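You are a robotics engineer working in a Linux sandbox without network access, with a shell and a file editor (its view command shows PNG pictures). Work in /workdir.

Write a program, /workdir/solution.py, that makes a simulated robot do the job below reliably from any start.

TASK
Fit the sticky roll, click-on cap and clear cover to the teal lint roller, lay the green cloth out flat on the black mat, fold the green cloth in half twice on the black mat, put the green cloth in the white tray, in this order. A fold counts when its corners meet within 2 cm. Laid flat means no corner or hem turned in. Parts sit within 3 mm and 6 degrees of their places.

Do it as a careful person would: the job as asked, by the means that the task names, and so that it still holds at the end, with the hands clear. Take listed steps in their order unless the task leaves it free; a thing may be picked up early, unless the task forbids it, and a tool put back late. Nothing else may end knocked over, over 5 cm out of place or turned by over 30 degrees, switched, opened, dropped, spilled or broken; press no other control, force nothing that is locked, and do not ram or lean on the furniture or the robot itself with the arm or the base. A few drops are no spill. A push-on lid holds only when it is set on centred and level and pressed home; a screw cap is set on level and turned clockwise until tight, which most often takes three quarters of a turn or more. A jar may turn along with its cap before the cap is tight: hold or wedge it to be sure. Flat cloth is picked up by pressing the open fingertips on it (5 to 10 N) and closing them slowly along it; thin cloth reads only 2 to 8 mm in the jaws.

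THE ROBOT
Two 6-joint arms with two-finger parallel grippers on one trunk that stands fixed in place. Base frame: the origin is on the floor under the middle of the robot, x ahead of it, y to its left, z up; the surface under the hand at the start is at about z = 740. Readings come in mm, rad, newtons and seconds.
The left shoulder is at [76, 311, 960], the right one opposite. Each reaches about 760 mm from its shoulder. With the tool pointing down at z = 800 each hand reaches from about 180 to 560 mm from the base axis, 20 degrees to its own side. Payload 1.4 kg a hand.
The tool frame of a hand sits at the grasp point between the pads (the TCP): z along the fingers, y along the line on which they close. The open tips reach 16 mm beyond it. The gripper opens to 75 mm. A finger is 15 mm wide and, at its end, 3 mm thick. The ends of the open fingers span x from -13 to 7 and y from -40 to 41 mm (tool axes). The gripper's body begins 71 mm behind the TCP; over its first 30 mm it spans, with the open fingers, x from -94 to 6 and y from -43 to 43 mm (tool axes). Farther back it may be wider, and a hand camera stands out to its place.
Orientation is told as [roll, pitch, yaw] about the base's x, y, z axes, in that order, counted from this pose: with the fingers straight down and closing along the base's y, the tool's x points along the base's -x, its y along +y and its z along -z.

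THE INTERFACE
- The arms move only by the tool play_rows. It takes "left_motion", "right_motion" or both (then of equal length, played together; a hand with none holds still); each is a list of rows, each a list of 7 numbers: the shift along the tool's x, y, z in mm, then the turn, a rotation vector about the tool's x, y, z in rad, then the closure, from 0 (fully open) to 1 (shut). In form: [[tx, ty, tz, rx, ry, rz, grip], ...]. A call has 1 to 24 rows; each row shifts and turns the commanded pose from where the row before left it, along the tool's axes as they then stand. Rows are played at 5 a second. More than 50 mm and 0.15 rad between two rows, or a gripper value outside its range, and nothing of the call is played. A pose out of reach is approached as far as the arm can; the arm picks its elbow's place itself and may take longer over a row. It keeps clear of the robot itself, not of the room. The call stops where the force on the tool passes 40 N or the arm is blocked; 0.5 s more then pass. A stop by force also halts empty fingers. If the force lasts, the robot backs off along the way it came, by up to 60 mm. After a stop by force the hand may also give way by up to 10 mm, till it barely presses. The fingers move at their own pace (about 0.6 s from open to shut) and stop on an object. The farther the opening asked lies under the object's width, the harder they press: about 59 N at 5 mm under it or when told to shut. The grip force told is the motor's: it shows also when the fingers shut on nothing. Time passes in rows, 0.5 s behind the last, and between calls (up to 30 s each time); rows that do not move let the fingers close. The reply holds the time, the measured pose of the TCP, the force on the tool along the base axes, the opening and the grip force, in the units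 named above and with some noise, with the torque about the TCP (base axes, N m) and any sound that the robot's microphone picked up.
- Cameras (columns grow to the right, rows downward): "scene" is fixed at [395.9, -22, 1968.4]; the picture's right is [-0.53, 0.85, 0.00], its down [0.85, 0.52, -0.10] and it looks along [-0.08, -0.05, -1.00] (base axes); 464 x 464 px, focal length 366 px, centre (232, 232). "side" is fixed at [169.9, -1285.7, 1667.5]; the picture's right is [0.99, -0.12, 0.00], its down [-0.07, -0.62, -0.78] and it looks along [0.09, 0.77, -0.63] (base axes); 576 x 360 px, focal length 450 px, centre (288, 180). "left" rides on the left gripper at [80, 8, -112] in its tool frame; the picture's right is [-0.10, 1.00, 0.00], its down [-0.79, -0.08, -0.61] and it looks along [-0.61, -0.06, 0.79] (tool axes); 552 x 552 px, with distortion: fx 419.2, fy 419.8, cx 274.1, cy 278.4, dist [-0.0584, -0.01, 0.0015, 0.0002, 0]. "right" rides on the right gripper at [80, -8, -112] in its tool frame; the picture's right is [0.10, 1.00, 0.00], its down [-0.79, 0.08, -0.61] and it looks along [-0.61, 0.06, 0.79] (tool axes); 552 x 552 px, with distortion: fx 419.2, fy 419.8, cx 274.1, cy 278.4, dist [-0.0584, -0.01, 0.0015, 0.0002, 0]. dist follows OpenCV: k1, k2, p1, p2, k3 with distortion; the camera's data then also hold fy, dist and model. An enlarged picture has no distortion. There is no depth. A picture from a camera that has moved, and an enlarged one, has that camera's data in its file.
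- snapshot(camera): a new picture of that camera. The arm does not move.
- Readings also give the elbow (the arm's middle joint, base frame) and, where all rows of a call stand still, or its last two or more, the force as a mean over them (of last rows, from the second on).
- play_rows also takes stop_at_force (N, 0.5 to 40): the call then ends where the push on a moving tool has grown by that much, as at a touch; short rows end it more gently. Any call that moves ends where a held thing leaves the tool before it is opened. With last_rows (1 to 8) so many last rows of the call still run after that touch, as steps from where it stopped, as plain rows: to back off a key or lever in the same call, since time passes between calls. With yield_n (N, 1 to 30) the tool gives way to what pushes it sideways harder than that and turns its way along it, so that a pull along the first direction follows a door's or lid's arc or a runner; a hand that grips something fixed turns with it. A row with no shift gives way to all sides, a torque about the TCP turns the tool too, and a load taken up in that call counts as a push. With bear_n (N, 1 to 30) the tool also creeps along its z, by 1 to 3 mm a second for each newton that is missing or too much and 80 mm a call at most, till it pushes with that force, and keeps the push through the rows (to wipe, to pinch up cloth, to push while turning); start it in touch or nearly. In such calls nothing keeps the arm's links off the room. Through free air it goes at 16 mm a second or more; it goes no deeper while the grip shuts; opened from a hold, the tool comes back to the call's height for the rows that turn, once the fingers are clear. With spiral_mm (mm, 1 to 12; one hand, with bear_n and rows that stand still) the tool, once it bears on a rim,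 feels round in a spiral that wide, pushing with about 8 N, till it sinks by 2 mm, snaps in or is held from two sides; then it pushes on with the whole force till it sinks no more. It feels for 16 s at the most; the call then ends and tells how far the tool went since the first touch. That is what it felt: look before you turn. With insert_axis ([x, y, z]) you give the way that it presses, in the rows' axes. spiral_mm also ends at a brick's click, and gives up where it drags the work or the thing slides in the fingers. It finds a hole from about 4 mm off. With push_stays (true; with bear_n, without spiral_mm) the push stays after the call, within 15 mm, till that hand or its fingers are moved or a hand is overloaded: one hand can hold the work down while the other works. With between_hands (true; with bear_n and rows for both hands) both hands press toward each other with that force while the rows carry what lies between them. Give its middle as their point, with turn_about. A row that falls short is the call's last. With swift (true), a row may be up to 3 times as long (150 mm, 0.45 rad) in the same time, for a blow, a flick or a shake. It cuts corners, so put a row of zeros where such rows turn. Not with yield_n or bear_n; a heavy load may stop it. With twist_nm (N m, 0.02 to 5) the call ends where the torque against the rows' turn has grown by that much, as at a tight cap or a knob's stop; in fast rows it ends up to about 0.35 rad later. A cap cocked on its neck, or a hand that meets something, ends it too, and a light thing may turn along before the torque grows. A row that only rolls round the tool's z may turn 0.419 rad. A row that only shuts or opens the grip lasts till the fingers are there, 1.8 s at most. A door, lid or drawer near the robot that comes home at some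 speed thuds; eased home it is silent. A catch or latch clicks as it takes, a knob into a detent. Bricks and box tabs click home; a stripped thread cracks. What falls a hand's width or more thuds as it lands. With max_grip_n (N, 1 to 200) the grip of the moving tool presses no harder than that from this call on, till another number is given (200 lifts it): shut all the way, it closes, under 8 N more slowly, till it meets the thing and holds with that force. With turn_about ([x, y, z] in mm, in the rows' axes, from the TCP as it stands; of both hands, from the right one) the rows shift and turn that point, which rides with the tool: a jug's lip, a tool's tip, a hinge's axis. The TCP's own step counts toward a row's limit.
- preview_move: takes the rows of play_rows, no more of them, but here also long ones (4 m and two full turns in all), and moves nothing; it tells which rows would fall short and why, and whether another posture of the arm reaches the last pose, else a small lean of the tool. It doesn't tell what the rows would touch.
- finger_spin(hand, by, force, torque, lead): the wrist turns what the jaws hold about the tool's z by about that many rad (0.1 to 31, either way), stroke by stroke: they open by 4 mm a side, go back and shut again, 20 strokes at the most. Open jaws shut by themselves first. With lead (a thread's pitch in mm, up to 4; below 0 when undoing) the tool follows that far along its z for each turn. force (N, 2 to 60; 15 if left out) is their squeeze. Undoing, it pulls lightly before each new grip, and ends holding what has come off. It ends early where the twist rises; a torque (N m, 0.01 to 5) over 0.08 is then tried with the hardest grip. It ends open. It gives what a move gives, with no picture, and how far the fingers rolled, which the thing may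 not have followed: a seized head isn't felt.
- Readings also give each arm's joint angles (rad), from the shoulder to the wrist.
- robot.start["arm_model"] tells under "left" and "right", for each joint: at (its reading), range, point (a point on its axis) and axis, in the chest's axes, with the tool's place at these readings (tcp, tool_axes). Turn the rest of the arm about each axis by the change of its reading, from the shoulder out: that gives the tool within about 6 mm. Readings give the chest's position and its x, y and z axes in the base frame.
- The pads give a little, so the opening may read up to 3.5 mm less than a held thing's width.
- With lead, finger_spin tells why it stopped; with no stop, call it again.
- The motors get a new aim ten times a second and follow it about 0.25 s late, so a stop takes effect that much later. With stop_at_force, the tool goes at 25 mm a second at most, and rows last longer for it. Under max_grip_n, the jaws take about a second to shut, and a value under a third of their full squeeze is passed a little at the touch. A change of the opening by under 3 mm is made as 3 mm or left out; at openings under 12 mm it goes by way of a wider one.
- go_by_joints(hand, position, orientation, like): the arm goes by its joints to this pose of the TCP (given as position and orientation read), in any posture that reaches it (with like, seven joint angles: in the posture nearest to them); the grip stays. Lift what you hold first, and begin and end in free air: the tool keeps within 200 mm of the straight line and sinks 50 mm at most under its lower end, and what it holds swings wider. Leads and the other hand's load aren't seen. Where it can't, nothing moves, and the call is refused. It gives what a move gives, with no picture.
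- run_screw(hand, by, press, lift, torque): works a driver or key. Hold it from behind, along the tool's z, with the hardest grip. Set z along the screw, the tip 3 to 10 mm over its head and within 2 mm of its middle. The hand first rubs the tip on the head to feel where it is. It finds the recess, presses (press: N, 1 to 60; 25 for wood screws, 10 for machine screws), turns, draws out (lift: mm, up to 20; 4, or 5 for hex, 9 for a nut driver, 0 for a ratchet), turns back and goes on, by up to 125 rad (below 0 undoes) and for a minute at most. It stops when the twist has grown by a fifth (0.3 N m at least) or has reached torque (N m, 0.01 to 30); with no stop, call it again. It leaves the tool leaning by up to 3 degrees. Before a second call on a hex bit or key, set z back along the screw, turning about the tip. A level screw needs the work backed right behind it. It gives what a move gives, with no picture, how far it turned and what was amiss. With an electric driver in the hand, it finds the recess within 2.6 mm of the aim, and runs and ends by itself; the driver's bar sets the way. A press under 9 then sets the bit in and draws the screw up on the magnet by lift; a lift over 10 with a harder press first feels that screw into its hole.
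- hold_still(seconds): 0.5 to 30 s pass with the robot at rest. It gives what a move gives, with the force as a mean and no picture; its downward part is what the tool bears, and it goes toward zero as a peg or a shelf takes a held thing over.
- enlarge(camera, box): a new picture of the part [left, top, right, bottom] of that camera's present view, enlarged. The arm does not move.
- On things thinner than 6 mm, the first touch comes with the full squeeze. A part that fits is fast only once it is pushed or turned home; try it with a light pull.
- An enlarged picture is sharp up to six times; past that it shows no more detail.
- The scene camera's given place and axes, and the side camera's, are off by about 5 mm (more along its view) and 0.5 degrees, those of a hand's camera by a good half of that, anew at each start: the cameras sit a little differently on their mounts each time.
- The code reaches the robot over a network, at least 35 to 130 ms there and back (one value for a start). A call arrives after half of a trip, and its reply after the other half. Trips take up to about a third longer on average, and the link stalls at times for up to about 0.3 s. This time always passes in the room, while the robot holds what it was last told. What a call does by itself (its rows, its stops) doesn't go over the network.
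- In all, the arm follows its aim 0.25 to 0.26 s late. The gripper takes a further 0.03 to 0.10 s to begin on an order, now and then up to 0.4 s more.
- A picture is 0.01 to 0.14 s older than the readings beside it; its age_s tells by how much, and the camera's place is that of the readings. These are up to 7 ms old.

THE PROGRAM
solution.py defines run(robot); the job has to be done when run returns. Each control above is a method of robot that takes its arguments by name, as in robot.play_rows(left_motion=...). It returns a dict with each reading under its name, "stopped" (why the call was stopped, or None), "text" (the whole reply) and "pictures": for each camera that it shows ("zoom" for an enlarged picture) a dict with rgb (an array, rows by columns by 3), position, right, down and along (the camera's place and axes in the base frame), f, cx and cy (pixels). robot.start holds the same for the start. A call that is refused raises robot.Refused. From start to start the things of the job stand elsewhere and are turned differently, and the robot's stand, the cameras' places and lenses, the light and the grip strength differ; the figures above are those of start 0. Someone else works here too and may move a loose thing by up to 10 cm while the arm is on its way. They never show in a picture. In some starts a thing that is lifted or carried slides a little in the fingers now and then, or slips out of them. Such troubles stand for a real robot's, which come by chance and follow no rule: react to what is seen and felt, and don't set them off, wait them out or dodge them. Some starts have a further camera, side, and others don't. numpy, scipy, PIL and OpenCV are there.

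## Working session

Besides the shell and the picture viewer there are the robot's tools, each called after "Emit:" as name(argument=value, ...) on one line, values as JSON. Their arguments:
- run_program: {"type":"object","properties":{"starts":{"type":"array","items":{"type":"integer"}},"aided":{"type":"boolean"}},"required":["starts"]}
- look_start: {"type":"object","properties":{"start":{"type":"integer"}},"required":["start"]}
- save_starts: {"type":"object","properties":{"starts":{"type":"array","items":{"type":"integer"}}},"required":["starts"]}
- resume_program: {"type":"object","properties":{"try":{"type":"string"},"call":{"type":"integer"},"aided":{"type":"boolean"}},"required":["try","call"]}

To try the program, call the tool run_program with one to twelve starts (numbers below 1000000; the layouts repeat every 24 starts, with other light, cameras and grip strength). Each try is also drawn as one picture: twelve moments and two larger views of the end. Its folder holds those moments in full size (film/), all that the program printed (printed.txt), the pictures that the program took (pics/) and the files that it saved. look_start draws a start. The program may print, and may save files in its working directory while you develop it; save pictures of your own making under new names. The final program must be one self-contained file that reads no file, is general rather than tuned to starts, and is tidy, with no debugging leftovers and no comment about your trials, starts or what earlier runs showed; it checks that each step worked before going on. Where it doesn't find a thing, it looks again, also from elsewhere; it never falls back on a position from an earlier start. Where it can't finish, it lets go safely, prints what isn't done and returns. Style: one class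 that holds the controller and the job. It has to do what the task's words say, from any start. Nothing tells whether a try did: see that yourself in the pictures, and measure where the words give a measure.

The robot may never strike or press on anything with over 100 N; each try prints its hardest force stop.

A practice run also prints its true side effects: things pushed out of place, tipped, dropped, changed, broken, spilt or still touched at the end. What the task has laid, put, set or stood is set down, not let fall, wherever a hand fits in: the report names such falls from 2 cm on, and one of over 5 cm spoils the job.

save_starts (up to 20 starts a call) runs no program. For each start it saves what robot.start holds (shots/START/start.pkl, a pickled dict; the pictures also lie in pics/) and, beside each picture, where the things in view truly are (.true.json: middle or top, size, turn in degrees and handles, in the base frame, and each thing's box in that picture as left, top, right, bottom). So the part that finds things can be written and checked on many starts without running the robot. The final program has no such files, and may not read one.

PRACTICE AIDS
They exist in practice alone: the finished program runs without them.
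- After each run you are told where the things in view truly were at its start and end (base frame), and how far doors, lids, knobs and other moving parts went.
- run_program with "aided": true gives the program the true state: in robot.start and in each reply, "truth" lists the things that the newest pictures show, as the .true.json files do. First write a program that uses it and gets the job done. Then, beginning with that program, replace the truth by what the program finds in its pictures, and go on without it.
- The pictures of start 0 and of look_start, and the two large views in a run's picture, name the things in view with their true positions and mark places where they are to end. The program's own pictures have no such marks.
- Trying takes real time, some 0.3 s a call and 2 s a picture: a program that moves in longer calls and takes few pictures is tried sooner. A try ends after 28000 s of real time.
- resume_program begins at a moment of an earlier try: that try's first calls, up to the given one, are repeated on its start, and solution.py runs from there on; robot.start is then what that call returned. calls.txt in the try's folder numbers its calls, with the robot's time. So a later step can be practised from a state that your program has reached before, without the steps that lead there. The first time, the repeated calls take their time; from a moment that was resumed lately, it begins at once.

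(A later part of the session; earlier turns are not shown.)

```bash
cd /workdir; cat src/c_ctrl.py
```

```text
class Job:
    """Drives the two arms, and does the job with them."""

    def __init__(self, robot):
        self.robot = robot
        self.reading = robot.start
        self.random = np.random.default_rng(0)
        self.lens = robot.start["pictures"]
        self.given_mount = {hand: np.linalg.inv(self.read_pose(hand)) @ camera_pose(self.lens[hand])
                            for hand in HANDS}
        self.joint_error = {hand: np.zeros(6) for hand in HANDS}
        self.base = {hand: np.eye(4) for hand in HANDS}
        self.camera_error = {camera: np.zeros(6) for camera in self.lens}
        self.aim = {hand: self.read_joints(hand) for hand in HANDS}
        self.goal = dict(self.aim)
        self.heading = {hand: np.zeros(6) for hand in HANDS}
        self.grip = {hand: 0.0 for hand in HANDS}
        self.load = {hand: NO_LOAD for hand in HANDS}
        self.cast = {camera: np.median(chroma(lens["rgb"]), axis=(0, 1)) for camera, lens in self.lens.items()}
        self.mat = None
        self.obstacles = {}
        self.poses = {}
        self.fitted, self.toppled = [], set()
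        self.held, self.hold = None, None
        self.setbacks = 0  # the more there were, the more the ways to hold a part are varied
        self.tray = None
        self.view, self.outline = None, None  # the last picture of the cloth, and what it showed
        self.tried = []  # where it was last held
        self.misses = {hand: 0 for hand in HANDS}  # pinches in a row that came up empty

    # ------------------------------------------------------------ readings

    def read_pose(self, hand):
        rotation = Rotation.from_euler("xyz", self.reading[hand + "_orientation"]).as_matrix()
        return make_pose(self.reading[hand + "_position"], rotation @ TOOL_DOWN)

    def read_joints(self, hand):
        return inverse(hand, self.read_pose(hand))

    def link_joints(self, hand, read):
        """Joint angles behind the gears, which sag and trail the motors' last movement."""
        return read + sag(hand, read) - MOTOR_PLAY * np.tanh((self.aim[hand] - read) / deg(0.1))

    def true_joints(self, hand):
        return self.link_joints(hand, self.read_joints(hand)) + self.joint_error[hand]

    def pose_at(self, hand, joints):
        return self.base[hand] @ forward(hand, joints)

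    def joints_for(self, hand, poses):
        return inverse(hand, np.linalg.inv(self.base[hand]) @ poses)

    def pose(self, hand):
        return self.pose_at(hand, self.true_joints(hand))

    def goal_pose(self, hand):
        return self.pose_at(hand, self.goal[hand])

    def width(self, hand):
        return self.reading[hand + "_gripper_width"]

    def force(self, hand):
        return np.array(self.reading.get(hand + "_mean force", self.reading[hand + "_force"]))

    # ------------------------------------------------------------ motion

    def play(self, aims, grips=None, **options):
        """Send the motors through the given joint aims. Returns why the robot stopped, or None."""
        paths = {hand: np.vstack([self.aim[hand], path]) for hand, path in aims.items()}
        sizes = [self.row_sizes(hand, path, 47.0, 0.14) for hand, path in paths.items()]
        cuts = np.ceil(np.max(sizes, axis=0) + 1e-6).astype(int)
        times = np.concatenate([[0.0]] + [i + np.arange(1, n + 1) / n for i, n in enumerate(cuts)])
        rows = {}
        for hand, path in paths.items():
            closure = np.append(self.grip[hand], np.broadcast_to((grips or {}).get(hand, self.grip[hand]), len(cuts)))
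            paths[hand] = np.column_stack([np.interp(times, np.arange(len(path)), column)
                                           for column in np.column_stack([path, closure]).T])
            poses = forward(hand, paths[hand][:, :6])
            steps = np.linalg.inv(poses[:-1]) @ poses[1:]
            rows[hand] = np.column_stack([steps[:, :3, 3], Rotation.from_matrix(steps[:, :3, :3]).as_rotvec(),
                                          paths[hand][1:, 6]])
        for chunk in np.array_split(np.arange(len(times) - 1), (len(times) + 22) // 24):
            motions = {hand + "_motion": rows[hand][chunk].tolist() for hand in rows}
            try:
                self.reading = self.robot.play_rows(**motions, **options)
            except self.robot.Refused as refusal:
                raise Trouble("a move was refused: %s" % refusal) from refusal
            for hand, path in paths.items():
                self.aim[hand], self.grip[hand] = path[chunk[-1] + 1, :6], float(path[chunk[-1] + 1, 6])
            stopped = self.reading["stopped"] or ("out of reach" in self.reading["text"] and "out of reach")
            if stopped:
                for hand in paths:
                    self.take_up(hand)
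                return stopped
        return None

    @staticmethod
    def row_sizes(hand, path, shift, rotation):
        """The size of each step of a joint path, in units of the given shift or rotation."""
        poses = forward(hand, path)
        steps = np.linalg.inv(poses[:-1]) @ poses[1:]
        return np.maximum(np.linalg.norm(steps[:, :3, 3], axis=1) / shift,
                          Rotation.from_matrix(steps[:, :3, :3]).magnitude() / rotation)

    def take_up(self, hand):
        """Aim the motors where the arm stands, so that the aim is known again."""
        aim = self.read_joints(hand)
        try:
            self.reading = self.robot.go_by_joints(hand=hand, position=list(self.reading[hand + "_position"]),
                                                   orientation=list(self.reading[hand + "_orientation"]))
        except self.robot.Refused:
            pass
        self.aim[hand], self.heading[hand] = aim, np.zeros(6)
        self.goal[hand] = self.true_joints(hand)

    def motor_aims(self, hand, path, push=None):
        """Aims that take the soft joints through true angles, pushing with a force at the TCP."""
        aims = path - self.joint_error[hand] - sag(hand, path)
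        for aim, step in zip(aims, np.diff(np.vstack([self.goal[hand], path]), axis=0)):
            self.heading[hand] = np.clip(self.heading[hand] + step / deg(0.15), -1, 1)
            aim += (FRICTION_LAG + MOTOR_PLAY) * self.heading[hand]
        self.goal[hand] = path[-1]
        if push is not None:
            aims += np.sum(jacobian(hand, path) * np.asarray(push)[..., None, :], axis=-1) / STIFFNESS
        return aims

    def follow(self, paths, speed=220.0, ease=2, grips=None, **options):
        """Move along joint paths with equally many points, easing in and out over some rows."""
        paths = {hand: np.vstack([self.goal[hand], path]) for hand, path in paths.items()}
        sizes = [self.row_sizes(hand, path, 0.2 * speed, min(0.13, speed / 900)) for hand, path in paths.items()]
        way = np.append(0.0, np.cumsum(np.max(sizes, axis=0) + 1e-6))
        count = int(np.ceil(way[-1])) + ease
        pace = np.minimum(np.minimum(np.arange(1, count + 1) / ease, np.arange(count, 0, -1) / (ease + 1)), 1.0)
        stations = np.cumsum(pace) / pace.sum() * way[-1]
        aims = {}
        for hand, path in paths.items():
            aims[hand] = self.motor_aims(hand, np.column_stack([np.interp(stations, way, c) for c in path.T]))
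        return self.play(aims, grips, **options)

    def line_path(self, hand, poses, start=None, count=12):
        """Joint angles along straight lines through the given poses."""
        corners = [self.goal_pose(hand) if start is None else start] + list(poses)
        fractions = np.linspace(0, 1, count + 1)[1:]
        return self.joints_for(hand, np.concatenate([blend(a, b, fractions) for a, b in zip(corners, corners[1:])]))

    def glide(self, hand, *poses, speed=120.0, **options):
        """Move one hand along straight lines."""
        path = self.line_path(hand, poses)
        if self.joint_room(path).min() < -0.06:
            raise Trouble("a place is out of reach")
        return self.follow({hand: path}, speed, **options)

    def step(self, hand, pose):
        """Move one hand a short way, in a single row."""
        return self.play({hand: self.motor_aims(hand, self.joints_for(hand, pose[None]))})

    def push_down(self, hand, forces):
        """Push down where the hand stands, with one force after the other."""
        path = np.tile(self.goal[hand], (len(forces), 1))
        return self.play({hand: self.motor_aims(hand, path, -np.outer(forces, UP))})

    def settle(self, hand, pose, tolerance):
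        """Make up for what friction leaves the hand short of a pose."""
        for _ in range(3):
            miss = pose[:3, 3] - self.pose(hand)[:3, 3]
            if not tolerance < np.linalg.norm(miss) < 8.0:
                return
            self.step(hand, shifted(self.goal_pose(hand), 0.8 * miss))

    def set_grip(self, hand, width, rows=3, **options):
        closures = np.linspace(self.grip[hand], 1.0 - width / OPENING, rows + 1)[1:]
        return self.play({hand: [self.aim[hand]] * rows}, {hand: closures}, **options)

    # ------------------------------------------------------------ planning

    @staticmethod
    def joint_room(joints):
        return np.minimum(joints - JOINT_LOW, JOINT_HIGH - joints).min(axis=-1)

    def spheres(self, hand, joints, width=None, load=None):
        width = self.width(hand) if width is None else width
        load = self.load[hand] if load is None else load
        centres, radii = arm_spheres(hand, joints, np.vstack([hand_spheres(width), load]))
        return transform(self.base[hand], centres), radii

    def clearance(self, hand, joints, ignore=(), width=None, load=None):
        """The least distance of arm, gripper and load from the room, up to 60 mm, for each set of joint angles."""
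        centres, radii = self.spheres(hand, joints, width, load)
        x, y, z = np.moveaxis(centres, -1, 0)
        gaps = [np.maximum(np.maximum(x - 165.0, z - 895.0), np.abs(y) - 440.0), np.hypot(x + 90.0, y) - 70.0]
        gaps.append(z - TABLE + 30.0 * (radii < 10.0) * ("table" in ignore))
        if self.mat is not None:
            beyond_mat = self.mat[0] + MAT_SIZE[0] / 2 + 25.0 + 0.6 * (z - TABLE) - x
            gaps.append(np.maximum(0.85 * beyond_mat, np.abs(y - self.mat[1]) - MAT_SIZE[1] / 2 + 20.0))
            gaps += [self.mat[0] + TABLE_HIGH[0] - x, self.mat[1] + TABLE_HIGH[1] - y]
        least = np.min(gaps, axis=0)
        for columns in (np.array(columns) for name, columns in self.obstacles.items() if name not in ignore):
            middle, spread = columns[:, :2].mean(axis=0), np.ptp(columns[:, :2], axis=0).max() + columns[:, 2].max()
            near = np.maximum(z - columns[:, 3].max(), np.hypot(x - middle[0], y - middle[1]) - spread) < radii + 60.0
            aside, above = cdist(centres[near][:, :2], columns[:, :2]) - columns[:, 2], z[near][:, None] - columns[:, 3]
            gap = np.where((aside > 0) & (above > 0), np.sqrt(aside ** 2 + above ** 2), np.maximum(aside, above))
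            least[near] = np.minimum(least[near], gap.min(axis=1))
        least = np.minimum(least - radii, 60.0).min(axis=-1)
        if "arm" in ignore:
            return least
        return np.minimum(least, self.arms_apart(hand, joints, self.goal[OTHER[hand]], width, load))

    def arms_apart(self, hand, joints, other_joints, width=None, load=None):
        """The least distance between the arms; where that is wide, only a lower bound of it."""
        centres, radii = self.spheres(hand, joints, width, load)
        others, other_radii = self.spheres(OTHER[hand], other_joints, width)
        lane = np.min(SIDE[hand] * centres[..., 1] - radii, axis=-1) - np.max(SIDE[hand] * others[..., 1] + other_radii, axis=-1)
        if np.all(lane > 70.0):
            return lane
        squares = (np.sum(centres ** 2, axis=-1)[..., None] + np.sum(others ** 2, axis=-1)[..., None, :]
                   - 2 * centres @ np.swapaxes(others, -1, -2))
        return np.min(np.sqrt(np.maximum(squares, 0)) - radii[:, None] - other_radii, axis=(-1, -2))

    def route(self, hand, goal, margin, ignore):
        """A short joint path to the goal that keeps clear of everything, and low if the hand is loaded."""
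        start = self.goal[hand]
        ends = self.clearance(hand, np.array([start, goal]), ignore)

        def clear(paths):
            near = [gap - 3.0 + 60.0 * np.abs(paths - end).max(axis=-1) for gap, end in zip(ends, (start, goal))]
            return np.all(self.clearance(hand, paths, ignore) >= np.minimum(margin, np.min(near, axis=0)), axis=0)

        def through(*corners):
            return np.vstack([np.linspace(a, b, int(np.abs((b - a) * [6, 6, 5, 3, 2, 2]).max() * 6) + 3)
                              for a, b in zip(corners, corners[1:])])

        def stops(end, other, spread):
            """Postures that can be reached straight from one end."""
            on_way = end + np.outer(self.random.choice([0.0, 0.0, 0.25, 0.5], 50), other - end)
            shifts = spread * self.random.uniform([-100, -100, 0], [100, 100, 70], (50, 3))
            joints = np.vstack([inverse(hand, shifted(forward(hand, on_way), shifts)),
                                inverse(hand, shifted(forward(hand, end), np.outer([25, 50, 110, 180], UP))),
                                end + np.outer([0.2, 0.4, 0.6], [0, -1, 0, 0.4, 0, 0]),
                                end + self.random.normal(size=(15, 6)) * [0.25, 0.35, 0.3, 0.4, 0.3, 0.5]])
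            joints = joints[self.joint_room(joints) > 0]
            return np.vstack([end, joints[clear(np.linspace(end, joints, 6)[1:])]])

        if clear(through(start, goal)):
            return through(start, goal)
        for spread in (1.0, 1.5, 2.0, 2.0, 3.0):
            ways = np.array([[start, a, b, goal] for a, b in itertools.product(stops(start, goal, spread), stops(goal, start, spread))])
            costs = np.linalg.norm(np.diff(ways, axis=1) * [3, 3, 2, 1, 1, 0.7], axis=2).sum(axis=1)
            costs += bool(len(self.load[hand])) * forward(hand, ways)[..., 2, 3].max(axis=1) / 40.0
            for batch in np.array_split(ways[np.argsort(costs)[:360]], 6):
                for corners in batch[clear(np.linspace(batch[:, 1], batch[:, 2], 9)[1:-1])][:8]:
                    if clear(through(*corners)):
                        return through(*corners)
        raise Trouble("no clear way for the %s arm" % hand)

    def travel(self, hand, pose, margin=25.0, ignore=(), speed=220.0):
        """Take a hand to a pose through free air."""
        stopped = self.follow({hand: self.route(hand, self.joints_for(hand, pose), margin, ignore)}, speed)
        if stopped:
            raise Trouble("the %s arm was stopped on its way: %s" % (hand, stopped))

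    def travel_together(self, poses, margin=25.0):
        """Take the hands to their poses: both at once where they stay apart, else one after the other."""
        if len(poses) == 2:
            paths = {hand: resampled(self.route(hand, self.joints_for(hand, pose), margin, ("arm",)), 50)
                     for hand, pose in poses.items()}
            apart = self.arms_apart("left", paths["left"], paths["right"])
            if apart.min() > min(margin + 15.0, apart[0] - 2.0, apart[-1] - 2.0):
                if self.follow(paths):
                    raise Trouble("the arms were stopped on their way")
                return
        for hand, pose in poses.items():
            self.travel(hand, pose, margin)

    @staticmethod
    def park_pose(hand):
        yaw = SIDE[hand] * deg(80)
        return tool_pose(arm_base(hand) + turn(2, yaw) @ [270.0, 0.0, 75.0], yaw, deg(25))

    def park(self, *hands):
        """Take the arms out of the scene camera's view of the table."""
        self.travel_together({hand: self.park_pose(hand) for hand in hands or HANDS
                              if np.abs(self.goal[hand] - self.joints_for(hand, self.park_pose(hand))).max() > 0.1})

    # ------------------------------------------------------------ cameras

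    def placed(self, view):
        """The view with its camera's true pose, as far as the errors of arm and mount are known."""
        camera = view["camera"]
        correction = small_pose(self.camera_error[camera])
        if camera not in HANDS:
            return dict(view, pose=view["given"] @ correction)
        tool = self.pose_at(camera, view["joints"] + self.joint_error[camera])
        mount = self.given_mount[camera] @ correction
        return dict(view, tool=tool, mount=mount, pose=tool @ mount)

    def plain_view(self, camera):
        """The geometry of a camera's whole picture, without taking one."""
        lens = self.lens[camera]
        view = dict(camera=camera, rgb=lens["rgb"], f=lens["f"], centre=np.array([lens["cx"], lens["cy"]]),
                    given=camera_pose(lens), cast=self.cast[camera])
        if camera in HANDS:
            view["joints"] = self.link_joints(camera, self.read_joints(camera))
        return self.placed(view)

    def look(self, camera, points=None):
        """A new picture without distortion, enlarged to the given points if there are any."""
        view = self.plain_view(camera)
        size = np.array(view["rgb"].shape[1::-1])
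        corner, side = np.zeros(2), size
        if points is not None:
            pixels = np.clip(project(view, points), 0, size)
            side = np.clip(np.ptp(pixels, axis=0).max(), size / 6, size)
            corner = np.clip((pixels.min(axis=0) + pixels.max(axis=0) - side) / 2, 0, size - side)
        box = [int(value) for value in np.append(corner, corner + side)]
        picture = self.robot.enlarge(camera=camera, box=box)["pictures"]["zoom"]
        view.update(rgb=picture["rgb"], f=picture["f"], centre=np.array([picture["cx"], picture["cy"]]))
        if camera in HANDS:
            read = inverse(camera, camera_pose(picture) @ np.linalg.inv(self.given_mount[camera]))
            view["joints"] = self.link_joints(camera, read)
        view = self.placed(view)
        view["mask"] = self.covered(view)
        return view

    def covered(self, view):
        """The pixels in which the robot may hide the table."""
        mask = np.zeros(view["rgb"].shape[:2], np.uint8)
        for hand in HANDS:
            if hand == view["camera"]:
                mask |= gripper_mask(view, self.width(hand))
                continue
            centres, radii = self.spheres(hand, self.true_joints(hand), load=NO_LOAD)
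            depths = (centres - view["pose"][:3, 3]) @ view["pose"][:3, 2]
            for pixel, radius, depth in zip(project(view, centres), radii, depths):
                if depth > 60.0:
                    cv2.circle(mask, tuple(pixel.astype(int).tolist()), int(view["f"] * (radius + 8) / depth), 1, -1)
        return mask

    # ------------------------------------------------------------ calibration

    def find_mat(self, view):
        """Place and turn (x, y, yaw) of the large dark rectangle on the table, or None."""
        low, step = np.array([150.0, -750.0]), 3.0
        grey = cv2.GaussianBlur(plan_image(view, low, (950, 750), TABLE, step).max(axis=2), (5, 5), 0)
        best = None
        for level in np.percentile(grey[grey > 0], np.arange(10, 55, 5)):
            dark = cv2.morphologyEx(((grey > 0) & (grey < level)).astype(np.uint8), cv2.MORPH_OPEN, np.ones((9, 9)))
            for patch in blobs(dark, 0.6 * MAT_SIZE.prod() / step ** 2):
                corners = cv2.boxPoints(cv2.minAreaRect(np.argwhere(patch).astype(np.float32))) * step + low
                sides = sorted(np.diff(corners[:3], axis=0), key=np.linalg.norm)
                misfit = np.abs(np.linalg.norm(sides, axis=1) - MAT_SIZE).sum()
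                if misfit < 60.0 and (best is None or misfit < best[0]):
                    best = misfit, np.append(corners.mean(axis=0), np.arctan(sides[0][1] / (sides[0][0] + 1e-9)))
        return None if best is None else best[1]

    def calibration_poses(self, hand, count):
        """Widely differing postures in which the hand's camera sees a corner of the mat."""
        view = self.plain_view(hand)
        mask, outline = gripper_mask(view, OPENING), mat_outline(self.mat)[0]
        tries = 2500
        targets = outline[40 * self.random.integers(4, size=tries)] + self.random.normal(size=(tries, 3)) * [50, 50, 0]
        turned = tool_pose(np.zeros(3), *deg(self.random.uniform([-110, -25, -22], [110, 45, 22], (tries, 3))).T)
        cameras = turned @ view["mount"]
        sight = unit(cameras[:, :3, 2] - 0.2 * cameras[:, :3, 1])
        poses = shifted(turned, targets - sight * self.random.uniform(200, 480, (tries, 1)) - cameras[:, :3, 3])
        joints = inverse(hand, poses)
        outside = np.linalg.norm(poses[:, :2, 3] - arm_base(hand)[:2], axis=1) > 170.0
        joints = joints[(self.joint_room(joints) > 0.12) & (sight[:, 2] < -0.45) & outside]
        joints = joints[self.clearance(hand, joints) > 55.0]
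        seen = [in_sight(mask, project(view, outline, pose @ view["mount"]), 30).reshape(4, -1).sum(axis=1)
                for pose in forward(hand, joints)]
        joints = joints[np.sort(seen, axis=1)[:, -2] >= 7]
        chosen, scale = [joints[0]], [1.5, 1.5, 1.5, 1.0, 1.5, 0.6]
        while len(chosen) < count:
            apart = np.linalg.norm((joints[:, None] - np.array(chosen)) * scale, axis=-1).min(axis=1)
            chosen.append(joints[apart.argmax()])
        tour = [self.goal[hand]]
        while chosen:
            tour.append(chosen.pop(int(np.linalg.norm(np.array(chosen) - tour[-1], axis=1).argmin())))
        return forward(hand, np.array(tour[1:]))

    def fit_calibration(self, views):
        """Fit the errors of arms and cameras, and the mat's place, to the edges of mat and fingers.

        Returns for each view the share of its edge points that fit.
        """
        arm_spread = np.concatenate([deg([0.8, 0.4, 0.4, 3, 3, 4]), [8, 3, 3], deg([0.3, 0.4, 0.01]),
                                     [2.5, 2.5, 2.5], deg([0.3, 0.3, 0.3])])
        arm_usual = np.zeros(18)
        arm_usual[[8, 10]] = -2.5, deg(-0.9)
        spread = np.concatenate([arm_spread, arm_spread, [4, 4, 8], deg([0.4, 0.4, 0.4]), [30, 30, 0.05]])
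        usual = np.concatenate([arm_usual, arm_usual, np.zeros(6), self.mat])
        own = [[i for i, view in enumerate(views) if view["camera"] == hand] for hand in HANDS]
        greys = [brightness(view) for view in views]
        finger_greys = [np.mean([greys[i] for i in indices], axis=0) for indices in own]
        greys = [np.where(view["mask"] > 0, np.nan, grey) for view, grey in zip(views, greys)]
        fingers = finger_outline(OPENING)

        def adopt(scaled):
            values = usual + scaled * spread
            for hand, errors in zip(HANDS, values[:36].reshape(2, 3, 6)):
                self.joint_error[hand], self.camera_error[hand] = errors[0], errors[2]
                self.base[hand] = base_error(hand, errors[1])
            self.camera_error["scene"], self.mat = values[36:42], values[42:]
            placed, outline = [self.placed(view) for view in views], mat_outline(self.mat)
            mounted = [dict(placed[indices[0]], pose=placed[indices[0]]["mount"]) for indices in own]
            return [(view, outline) for view in placed] + [(view, fingers) for view in mounted]

        def misfits(scaled):
            return [np.sum((project(view, outline[0][found]) - places[found]) * normals[found], axis=1)
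                    for (view, outline), (places, normals, found) in zip(adopt(scaled), edges)]

        scaled = np.zeros(len(spread))
        for reach, noise in ((70, 12.0), (30, 5.0), (12, 2.0), (6, 1.5)):
            edges = []
            for index, ((view, outline), grey) in enumerate(zip(adopt(scaled), greys + finger_greys)):
                pixels, normals = outward_normals(view, *outline)
                limits = (reach, 0.25) if index < len(views) else (min(reach, 14), 0.15, 0.8)
                places, found = rising_edges(grey, pixels, normals, *limits)
                edges.append((places, normals, found))
            scaled = robust_fit(lambda x: np.concatenate(misfits(x)) / noise, scaled)
        shares = [np.mean(np.abs(misfit) < 2.5) if len(misfit) > 8 else 0.0 for misfit in misfits(scaled)]
        self.goal = {hand: self.true_joints(hand) for hand in HANDS}
        return shares

    def calibrate(self):
        """Learn where hands and cameras truly are, from pictures of the mat's edges."""
        views = [self.look("scene", mat_outline(self.mat)[0] * [1.05, 1.05, 1])]
        for _ in range(3):
            for hand in HANDS:
                for pose in self.calibration_poses(hand, 12):
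                    self.travel(hand, pose, margin=45.0)
                    views.append(self.look(hand))
                self.park(hand)
            if np.median(self.fit_calibration(views)) > 0.75:
                return
        raise Trouble("the cameras could not be calibrated")
```

```bash
cd /workdir; cat dev/st.py; python3 dev/st.py '082*'; cat dev/tr_cl.py; cat dev/e12.py; cat dev/e15.py; cat dev/mk.sh; cat build.sh
```

```text
import sys; sys.path.insert(0,'dev')
import layers,re,ast,glob,numpy as np
from layers import *
for f in sorted(sum([glob.glob('/workdir/runs/'+p+'/log.txt') for p in sys.argv[1:]],[])):
    L=open(f).read().split('\n'); S=None
    for k,l in enumerate(L):
        m=re.search(r'(\[\[[-\d, \[\]]+\]\]) open',l); c=np.array(ast.literal_eval(m.group(1)),float) if m else None
        if "pinch ['stow']" in l: o=np.argsort(last[:,2]); S=[last[o]]; head=f[18:-8]+' '+l.split()[0]+' w'+re.search(r"'r', ([\d.]+)",l).group(1)
        if c is None: continue
        last=c
        if S is not None:
            S.append(c[o])
            if ' SEE ' in l:
                print(head.ljust(22),' | '.join(' '.join('%3d'%v for v in (x[0]-x[1:].mean(0))[:2]) + ' %2d/%2d'%(sp(x),sp(x,3)) for x in S[:-1])); S=None
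start15 #400 w10.1      -7   3 10/13 | -10   5 15/26 | -11   5 15/26 | -11   6 16/26 |  -4   0 10/15 |  -5   0 11/15 |  -5   1 12/15 |  -5   1 11/15
start15 #549 w10.1      -3   2  7/12 |  10  -7 17/32 |   4   2 11/34 |   2   0 11/34 |  -5   4 10/24 |  -6   5 10/14 |  -6   5 10/13 |  -5   5  9/12
start15 #788 w9.9       -3   0  8/13 |   4  -6 13/30 |  11  -4 17/41 |   7  -6 15/38 |  -5   1 11/22 |  -5   2 12/18 |  -4   2 13/15 |  -4   2 12/15
start15 #936 w9.7       -1   0 13/13 |  -1  -2  7/17 |  -1  -3  7/17 |  -1  -2  7/17 |   2  -5 13/14 |   3  -3 14/15 |   3  -4 18/18 |   4  -5 19/19
start16 #347 w8.3        2  -1 10/15 |   1  -7 10/36 |   4  -7 11/36 |   1  -5  8/35 |  18  -8 27/35 |  18  -8 26/31 |  18  -6 25/29 |  19  -6 26/28
start16 #491 w10.9      -9   4 14/15 | -10   9 17/21 | -10   8 17/24 | -11   8 16/22 |  -8   2 13/15 |  -8   2 13/15 |  -8   4 14/15 |  -8   4 15/16
start16 #689 w9.1       -3   2  8/15 |   0  -2 12/22 |   0  -1 12/22 |  -2   0 11/22 |  -6   4 11/25 |  -7   7 14/20 |  -6   8 15/17 |  -7   7 14/16
start16 #876 w8.3       -2   1 10/14 |  -1  -1 13/26 |   1  -2 14/26 |  -1  -1 13/26 |  -4   1 10/29 |  -5   1  9/30 |  -4   4 11/18 |  -4   5 12/15
start16 #1134 w7.5       0   0 11/13 |  -1   0 11/20 |   0   0 12/21 |  -1   0 11/20 |   2  -5 15/22 |   2  -5 17/20 |   3  -4 18/20 |   3  -4 18/21
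start19 #578 w8.8        2  -1  5/16 |   5  -7 12/36 |   8  -5 12/35 |   6  -6 12/36 |   7  -7 13/24 |   8  -7 13/21 |   7  -6 12/17 |   8  -5 12/17
start19 #757 w9.1       -3   2  7/12 |  -9   1 15/35 |  -7   2 12/36 |  -9   2 14/34 |  -3   1  7/19 |  -2   0  7/14 |  -2   1  6/12 |  -3   1  7/12
start20 #313 w10.6      -1   2  8/12 |  -5   0 11/20 |  -3  -2  9/21 |  -4  -2 11/21 |  -8   4 11/16 |  -8   4 11/16 |  -8   5 11/15 |  -8   5 12/15
start20 #465 w8.4        5  -4 12/16 |   0  -1 12/23 |   0   0 12/24 |   0   0 12/23 |  13  -3 15/20 |  15  -3 19/22 |  15  -3 20/22 |  15  -3 20/22
start20 #646 w10.0      -7  11 19/24 |  -1   3 11/28 |   2   1 11/28 |   0   2 11/28 |   6   6 19/23 |  15   0 18/22 |  15   2 17/19 |  15   1 18/19
start20 #795 w6.6        7  -5 13/17 |   1   0  9/31 |   4   0  8/31 |   1   1  8/30 |  17  -6 20/32 |  17  -5 20/26 |  16  -5 21/21 |  16  -5 20/20
start20 #926 w8.2        0   1 14/15 |   0   4  9/14 |   1   4 10/15 |   0   3 10/15 |  -2   4 13/16 |   0   3 16/18 |   0   4 18/19 |   0   4 19/20
def tipof(j,h): return fingertips(j.pose(h))
def ori(j,h): P=j.pose(h); return np.degrees([direction(-P[:3,0]),np.arccos(-P[2,2])]).round().astype(int).tolist()
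def ii(x): return np.round(x).astype(int).tolist()
def cl(j):
    t=j.robot.T.get('green cloth')
    return '' if t is None or 'black mat' not in j.robot.T else f"{ii(mine(j,t['own_corners']))} open {t['lies_open']} top {t['top_z']:.0f}"
def side(j,tag,p,half=60):
    if 'side' not in j.lens: return
    L=j.lens['side']; u=project(dict(pose=camera_pose(L),f=L['f'],centre=np.array([L['cx'],L['cy']])),np.array(p,float))
    u=np.clip(u,[half*1.6,half],[576-half*1.6,360-half]); r=j.robot.enlarge(camera='side',box=[int(u[0]-half*1.6),int(u[1]-half),int(u[0]+half*1.6),int(u[1]+half)]); VIEWS.append(dict(camera='side',rgb=r['pictures']['zoom']['rgb'],tag=f'{j.robot.n} {tag}'))
def save_data(j): dump('data',dict(state=state(j),v=VIEWS))
def seen(j,o):
    VIEWS.pop(-2); c,m=quadrangle(o,j.view); say(j,f'SEE A={area(o)/1e3:.1f} sides {ii(side_lengths(c))} stray {m:.1f}',cl(j)); save_data(j)
    checkpoint(j,'see%d'%j.robot.n)
def pinched(j,r,p,*a,**k):
    say(j,' pinch',j.stack[-1:],[(h[0],j.width(h),ii(tipof(j,h)),ori(j,h)) for h in p],cl(j))
    [v for v in VIEWS if v['camera']=='scene'][-1].setdefault('marks',[]).extend(fingertips(j.pose_at(h,q[0])) for h,q in p.items())
trace('see_cloth',seen); trace('pinch',pinched)
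trace('carry',lambda j,r,p,a,b,s: say(j,'  carry',b,[(j.width(h),ii(tipof(j,h))) for h in p],cl(j)) if 'spread' not in j.stack or b in (7,11) else 0)
trace('see_lower_half')
trace('release',lambda j,r,*a: say(j,' released',cl(j)))
trace('see_tray',lambda j,r: say(j,'tray',j.tray[:2]-j.mat[:2],np.degrees(j.tray[2])))
trace('land',lambda j,r,p,t: say(j,' targets',{h:ii(x) for h,x in t.items()}))

for n in ('draw_out','lay_out'): trace(n)
trace('spread',lambda j,r: (say(j,'FLAT',ii(r)),checkpoint(j,'flat',c=r)))
trace('first_fold',lambda j,r,*a: (say(j,'FOLD1',ii(side_lengths(r[0])),'lags',ii(r[1])),checkpoint(j,'f1',c=r)))
trace('second_fold',lambda j,r,*a: (say(j,'FOLD2',ii(side_lengths(r))),checkpoint(j,'f2',c=r)))
trace('stow',lambda j,r,*a: say(j,'STOWED'))
def glimpse(j,tag):
    j.robot.enlarge(camera='scene',box=[0,0,464,464]); say(j,'   '+tag,cl(j))
trace('smooth_out',lambda j,r,*a: say(j,' smoothed',cl(j))); trace('pat',lambda j,r,*a: say(j,' patted',cl(j)))
GAPS=[]; _pdist=pdist
def pdist(x): GAPS.append((_pdist(x).max(),ii(x))); return _pdist(x)
_sf=Job.see_folded
def see_folded(j,*a):
    GAPS.clear()
    try: return _sf(j,*a)
    finally: GAPS and log('   gaps',np.array([g[0] for g in GAPS]),[g[1] for g in GAPS])
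Job.see_folded=see_folded; trace('see_folded',lambda j,r,*a: VIEWS[-1].update(folded=(r,a,list(j.stack))))
_sg=Job.set_grips
def set_grips(j,hands,widths,**k):
    if j.stack[-2:-1]==['pinch'] and widths==[0.0]: j.before={h:(ii(tipof(j,h)),ii(j.force(h))) for h in hands}
    _sg(j,hands,widths,**k)
    if j.stack[-2:-1]==['pinch'] and widths==[0.0] and not all(j.holds_cloth(h) for h in hands): say(j,' MISS',j.stack[-3],[(h,j.width(h),j.misses[h],j.before[h],ii(tipof(j,h)),ori(j,h)) for h in hands],cl(j))
Job.set_grips=set_grips

trace('set_grips',lambda j,r,*a,**k: say(j,'   opened',cl(j)) if j.stack[-1:]==['smooth_out'] else 0)
@guarded
def run(j):
    if not RESUMES: j.assemble(); checkpoint(j,'asm')
    for k in range(5):
        c=j.spread()
        try: j.stow(j.second_fold(*j.first_fold(c,20.0),60.0),60.0)
        except SETBACKS as s: print('Trying again:',str(s)[:60])
        save_data(j)
    j.park()
@guarded
def run(j):
    c,l=j.see_folded((3.0, 5.0, 12.0, 5.0), CLOTH_SIDE + 4.0, {0:[],1:[]}, 60.0)
    j.stow(j.second_fold(c,l,60.0),60.0); j.park()
#!/bin/bash
# mk.sh "parts" ckpts...
cd /workdir; p=$1; shift; cat dev/tr_asm.py dev/tr_cl.py $(for x in $p; do echo dev/$x.py; done) > dev/exp_c.py; ./build.sh dev/exp_c.py "$@"
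#!/bin/bash
# usage: build.sh [experiment file [checkpoints...]]
cd /workdir
if [ -n "$1" ]; then cat src/[a-y]_*.py dev/dbg.py "$1" > solution.py; shift
 python3 - "$@" >> solution.py <<'P'
import sys,base64,zlib,pickle
R={}
for f in sys.argv[1:]:
    b=open(f,'rb').read(); C=pickle.loads(b); R[tuple(C['reading']['left_position'])+tuple(C['reading']['right_position'])+(C['reading']['time'],)]=base64.b64encode(zlib.compress(b)); print(f,'resume at call',C['n'],file=sys.stderr)
print('RESUMES=',R)
P
else cat src/[a-z]_*.py > solution.py; fi
python3 -m py_compile solution.py && date
```

```bash
cd /workdir; python3 dev/layers.py '082*'; cat dev/dbg.py
```

```text
start15 #215   F1 UR-LR [-1 -5]    UL-LL [-14  -8]  m[20  7] | x[-1 -11 1] y[-5 -5 2]       14/16 m16  the tray is out of reach
start15 #346   F1 UR-LR [ 7 -7]    UL-LL [ 1 -8]    m[10 12] | x[7 9 5] y[-5 -5 1]          10/13 m12 | x[8 7 1] y[-5 -3 4]          11/16 m11 
start15 #493   F1 UR-LR [ 2 -5]    UL-LL [-2 -6]    m[3 7]   | x[2 5 4] y[-4 -5 1]           7/13 m 8 | x[5 7 3] y[-8 -7 -1]         10/13 m11 
start15 #733   F1 UR-LR [ 4 -3]    UL-LL [ 6 -8]    m[4 7]   | x[4 4 2] y[-2 -3 5]           8/13 m 9 | x[7 7 -1] y[-6 -5 4]         13/15 m12 
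start15 #883   F1 UR-LR [ 5 -5]    UL-LL [-1 -8]    m[10  8] | x[4 2 -3] y[-5 -1 6]         13/13 m12 | x[1 -1 -12] y[-1 2 14]       20/20 m19 
start16 #289   F1 UR-LR [-2  0]    UL-LL [-10  -9]  m[17  5] | x[-2 -7 1] y[0 -1 5]         10/16 m12 | x[-13 -22 -22] y[2 4 14]     26/29 m12 
start16 #439   F1 UR-LR [ 8 -7]    UL-LL [-1 -5]    m[ 7 13] | x[7 12 8] y[-6 -8 1]         14/16 m16 | x[12 10 3] y[-9 -7 2]        15/16 m13 
start16 #638   F1 UR-LR [ 2 -3]    UL-LL [ 0 -6]    m[7 6]   | x[1 5 3] y[-3 -6 2]           8/15 m10 | x[8 10 3] y[-9 -11 -2]       15/16 m13 
start16 #822   F1 UR-LR [ 1 -6]    UL-LL [-7 -8]    m[8 8]   | x[1 -2 7] y[-5 -2 3]         10/14 m 8 | x[5 3 4] y[-10 -7 2]         12/16 m 9 
start16 #1078  F1 UR-LR [5 1]      UL-LL [ 8 -8]    m[10  2] | x[3 3 -6] y[1 -3 4]          11/13 m16 | x[1 0 -12] y[4 -2 12]        18/21 m20 
start19 #331   F1 UR-LR [-8 -5]    UL-LL [-16 -18]  m[]       the cloth is not neatly folded
start19 #425   F1 UR-LR [ 2 -5]    UL-LL [-2 -9]    m[10 10] | x[2 6 14] y[-4 62 90]        95/96 m70  the corners of the cloth lie 70 mm apart
start19 #522   F1 UR-LR [-1  1]    UL-LL [ 0 -8]    m[ 6 12] | x[-1 -4 -1] y[1 -1 4]         6/17 m12 | x[-6 -9 -9] y[6 3 8]         12/18 m 3 
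start19 #702   F1 UR-LR [ 0 -5]    UL-LL [-1 -8]    m[ 7 12] | x[0 6 5] y[-4 -4 2]           8/12 m11 | x[1 3 5] y[-4 -1 2]           7/12 m 3 
start19 #868   F1 UR-LR [ 4 -4]    UL-LL [-11 -18]  m[22 22]  the corners of the cloth lie 22 mm apart
start20 #257   F1 UR-LR [-1 -2]    UL-LL [-1 -9]    m[10 16] | x[-3 3 5] y[-3 -4 0]          9/12 m16 | x[5 9 12] y[-8 -6 -2]        12/16 m 4 
start20 #411   F1 UR-LR [-6 -1]    UL-LL [-3 -6]    m[ 6 11] | x[-6 -6 -4] y[-1 2 11]       12/16 m10 | x[-14 -15 -18] y[0 1 9]      20/22 m10  the fingers missed the cloth
start20 #592   F1 UR-LR [2 3]      UL-LL [ -6 -13]  m[15 11] | x[3 8 12] y[-3 -17 -15]      19/24 m19 | x[-15 -15 -16] y[9 -9 -5]    18/19 m-1  the cloth is not neatly folded
start20 #740   F1 UR-LR [-4  1]    UL-LL [-8 -7]    m[13  8] | x[-4 -13 -5] y[1 5 11]       14/17 m10 | x[-12 -20 -16] y[6 4 6]      20/20 m 2 
start20 #875   F1 UR-LR [12 -5]    UL-LL [-5 -7]    m[10 15] | x[8 -2 -5] y[-3 -4 4]        15/16 m19 | x[10 -4 -6] y[-10 -5 1]      19/20 m 7 
F1 UR-LR,UL-LL 20 median [ 2.  -4.5 -2.  -8. ]  mad [4.4 2.2 4.4 1.5]
f2.pinch UR-LR, UL-LL, LL-LR 18 median [  2.   -3.    5.  -11.   -2.5   7.   32.  305.5   0. ]  mad [4.4 3.  3.  4.4 3.7 7.4 9.6 5.2 3. ]
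f2.carry5 UR-LR, UL-LL, LL-LR 18 median [  1.  -3.   5. -13.  -9.  15.  27.  94.  18.]  mad [ 3.7  3.   1.5  5.9  4.4  8.9 11.8  4.4  4.4]
f2.smoothed UR-LR, UL-LL, LL-LR 18 median [ 1.  -3.   4.  -0.5 -7.  -3.5  2.5  4.  12. ]  mad [3.7 3.  1.5 6.7 1.5 5.2 7.4 3.  3. ]
f2.SEE UR-LR, UL-LL, LL-LR 18 median [ 1.5 -3.   3.5 -0.5 -6.5 -4.   2.5  3.5 11.5]  mad [3.7 3.  0.7 5.9 2.2 3.7 5.9 3.  1.5]
st.pinch UR-LR, UL-LL, LL-LR 16 median [ 0.   0.   8.5 -1.  -6.5 -7.5  1.   5.  24. ]  mad [3.  5.2 8.9 3.  3.  6.7 6.7 5.9 7.4]
st.carry4 UR-LR, UL-LL, LL-LR 16 median [-2.   0.   8.5  0.  -6.5 -7.  -2.5  3.5 24. ]  mad [3.7 5.9 8.9 2.2 3.  6.7 5.9 5.2 8.9]
st.carry8 UR-LR, UL-LL, LL-LR 16 median [-1.  -0.5  9.  -1.  -7.  -8.   0.   3.5 24. ]  mad [3.7 5.2 6.7 3.  3.  7.4 5.2 5.2 8.9]
st.released UR-LR, UL-LL, LL-LR 16 median [ 1.  -4.   8.5  2.  -7.  -5.   0.   4.5 19.5]  mad [9.6 5.9 6.7 5.2 2.2 2.2 9.6 5.9 8.1]
st.SEE UR-LR, UL-LL, LL-LR 16 median [ 3.  -4.5  3.   2.5 -7.5 -5.  -3.5  3.  11. ]  mad [ 7.4  6.7  1.5  5.9  3.   1.5 11.8  6.7  3. ]
f2-f1 change 18 median [0. 0. 2. 0.]  mad [0.  1.5 2.2 0. ]
st-f2 change rel LR 16 median [ 1.   0.  -2.5  0.  -4.5 -0.5]  mad [5.9 5.9 6.7 3.  5.9 4.4]


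# ---- development only
import pickle, time, traceback
np.set_printoptions(precision=1, suppress=True, linewidth=200)
class Spy:
    def __init__(s, robot): s.r=robot; s.start=robot.start; s.Refused=robot.Refused; s.n=0; s.truth=robot.start.get('truth'); s.T={t['name']:t for t in s.truth or []}
    def __getattr__(s, name):
        def call(**k):
            s.n+=1
            try: r=getattr(s.r,name)(**k)
            except s.Refused as e: log(f'  #{s.n} {name} REFUSED',e); raise
            for t in r.get('truth') or []: s.T[t['name']]=t
            odd=[l for l in r['text'].split('\n') if not l.startswith(('stops so far','left_','right_','chest','time','taken','left joints allow','right joints allow')) and 'f, cx and cy' not in l]
            if odd: log(f'  #{s.n} {name} t={r.get("time")}:',' | '.join(odd)[:330])
            return r
        return call
def dump(name,x): pickle.dump(x,open(name+'.pkl','wb'))
def slim(v): return {k:x for k,x in v.items()}
def state(j): return {k:v for k,v in j.__dict__.items() if k not in ('robot','reading','lens','view')}
def true_obstacles(j):
    T=j.robot.T; o={}
    for n,r,top in [('teal lint roller',34,925),('sticky roll',24,840),('clear cover',28,860),('click-on cap',21,753),('green cloth',120,810)]:
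        if n in T: o[n]=[(*T[n]['centre'][:2],r,top)]
    return o
def checkpoint(j,tag,**extra):
    lens={k:dict(v,rgb=v['rgb'].shape) for k,v in j.lens.items()}
    dump('ck_'+tag,dict(state=state(j),lens=lens,n=j.robot.n,T=j.robot.T,extra=extra,reading={k:v for k,v in j.reading.items() if k!='pictures'})); tag.startswith("see") or log("checkpoint",tag,"at call",j.robot.n)
def restore(robot):
    import base64,zlib
    r=robot.start; key=min(RESUMES,key=lambda k: np.abs(np.subtract(k,[*r['left_position'],*r['right_position'],r['time']])).sum() if 'left_position' in r else abs(k[-1]-r['time'])); C=pickle.loads(zlib.decompress(base64.b64decode(RESUMES[key]))); j=Job.__new__(Job); j.__dict__.update(C['state']); j.robot=Spy(robot); j.robot.n=C['n']; j.robot.T={**C['T'],**j.robot.T}; j.reading=C['reading']
    j.lens={k:dict(v,rgb=np.zeros(v['rgb'],np.uint8)) for k,v in C['lens'].items()}; j.extra=C['extra']; j.stack=[]; [j.__dict__.setdefault(k,v) for k,v in dict(misses=dict(left=0,right=0),tray=None,view=None,tried=[],toppled=set(),setbacks=0).items()]; return j
def begin(robot):
    if RESUMES: return restore(robot)
    j=Job(Spy(robot)); j.prepare(); checkpoint(j,'cal'); return j
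def mine(j,p):
    m=np.array(j.robot.T['black mat']['top']); return (np.array(p)-m)@turn(2,j.mat[2]).T+[j.mat[0],j.mat[1],740]
NAMES={'roller':'teal lint roller','roll':'sticky roll','cap':'click-on cap','cover':'clear cover','cloth':'green cloth'}
VIEWS=[]; T0=time.time(); LOG=open('log.txt','w')
def log(*a): print(*a,file=LOG,flush=True)
def trace(name,post=None):
    f=getattr(Job,name)
    def g(self,*a,**k):
        self.stack=getattr(self,'stack',[])+[name]
        try: r=f(self,*a,**k)
        finally: self.stack=self.stack[:-1]
        if post: post(self,r,*a,**k)
        return r
    setattr(Job,name,g)
def keep(j,v,*a):
    if 'calibrate' in j.stack: return
    v['tag']=f"{j.robot.n} {'/'.join(j.stack[-2:])}"; VIEWS.append(dict(v,truth=dict(j.robot.T),held=j.held,hold=j.hold,fitted=list(j.fitted),poses=dict(j.poses),width=j.width('left')))
def say(j,*a): log(f"#{j.robot.n} t={j.reading['time']:.0f} r={time.time()-T0:.0f}",*a)
trace('look',keep); trace('calibrate')
def guarded(f):
    def run(robot):
        j=None
        try: j=begin(robot); f(j)
        except Exception: traceback.print_exc(limit=-3); log(traceback.format_exc())
        if j: dump('data',dict(state=state(j),v=VIEWS))
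    return run
```

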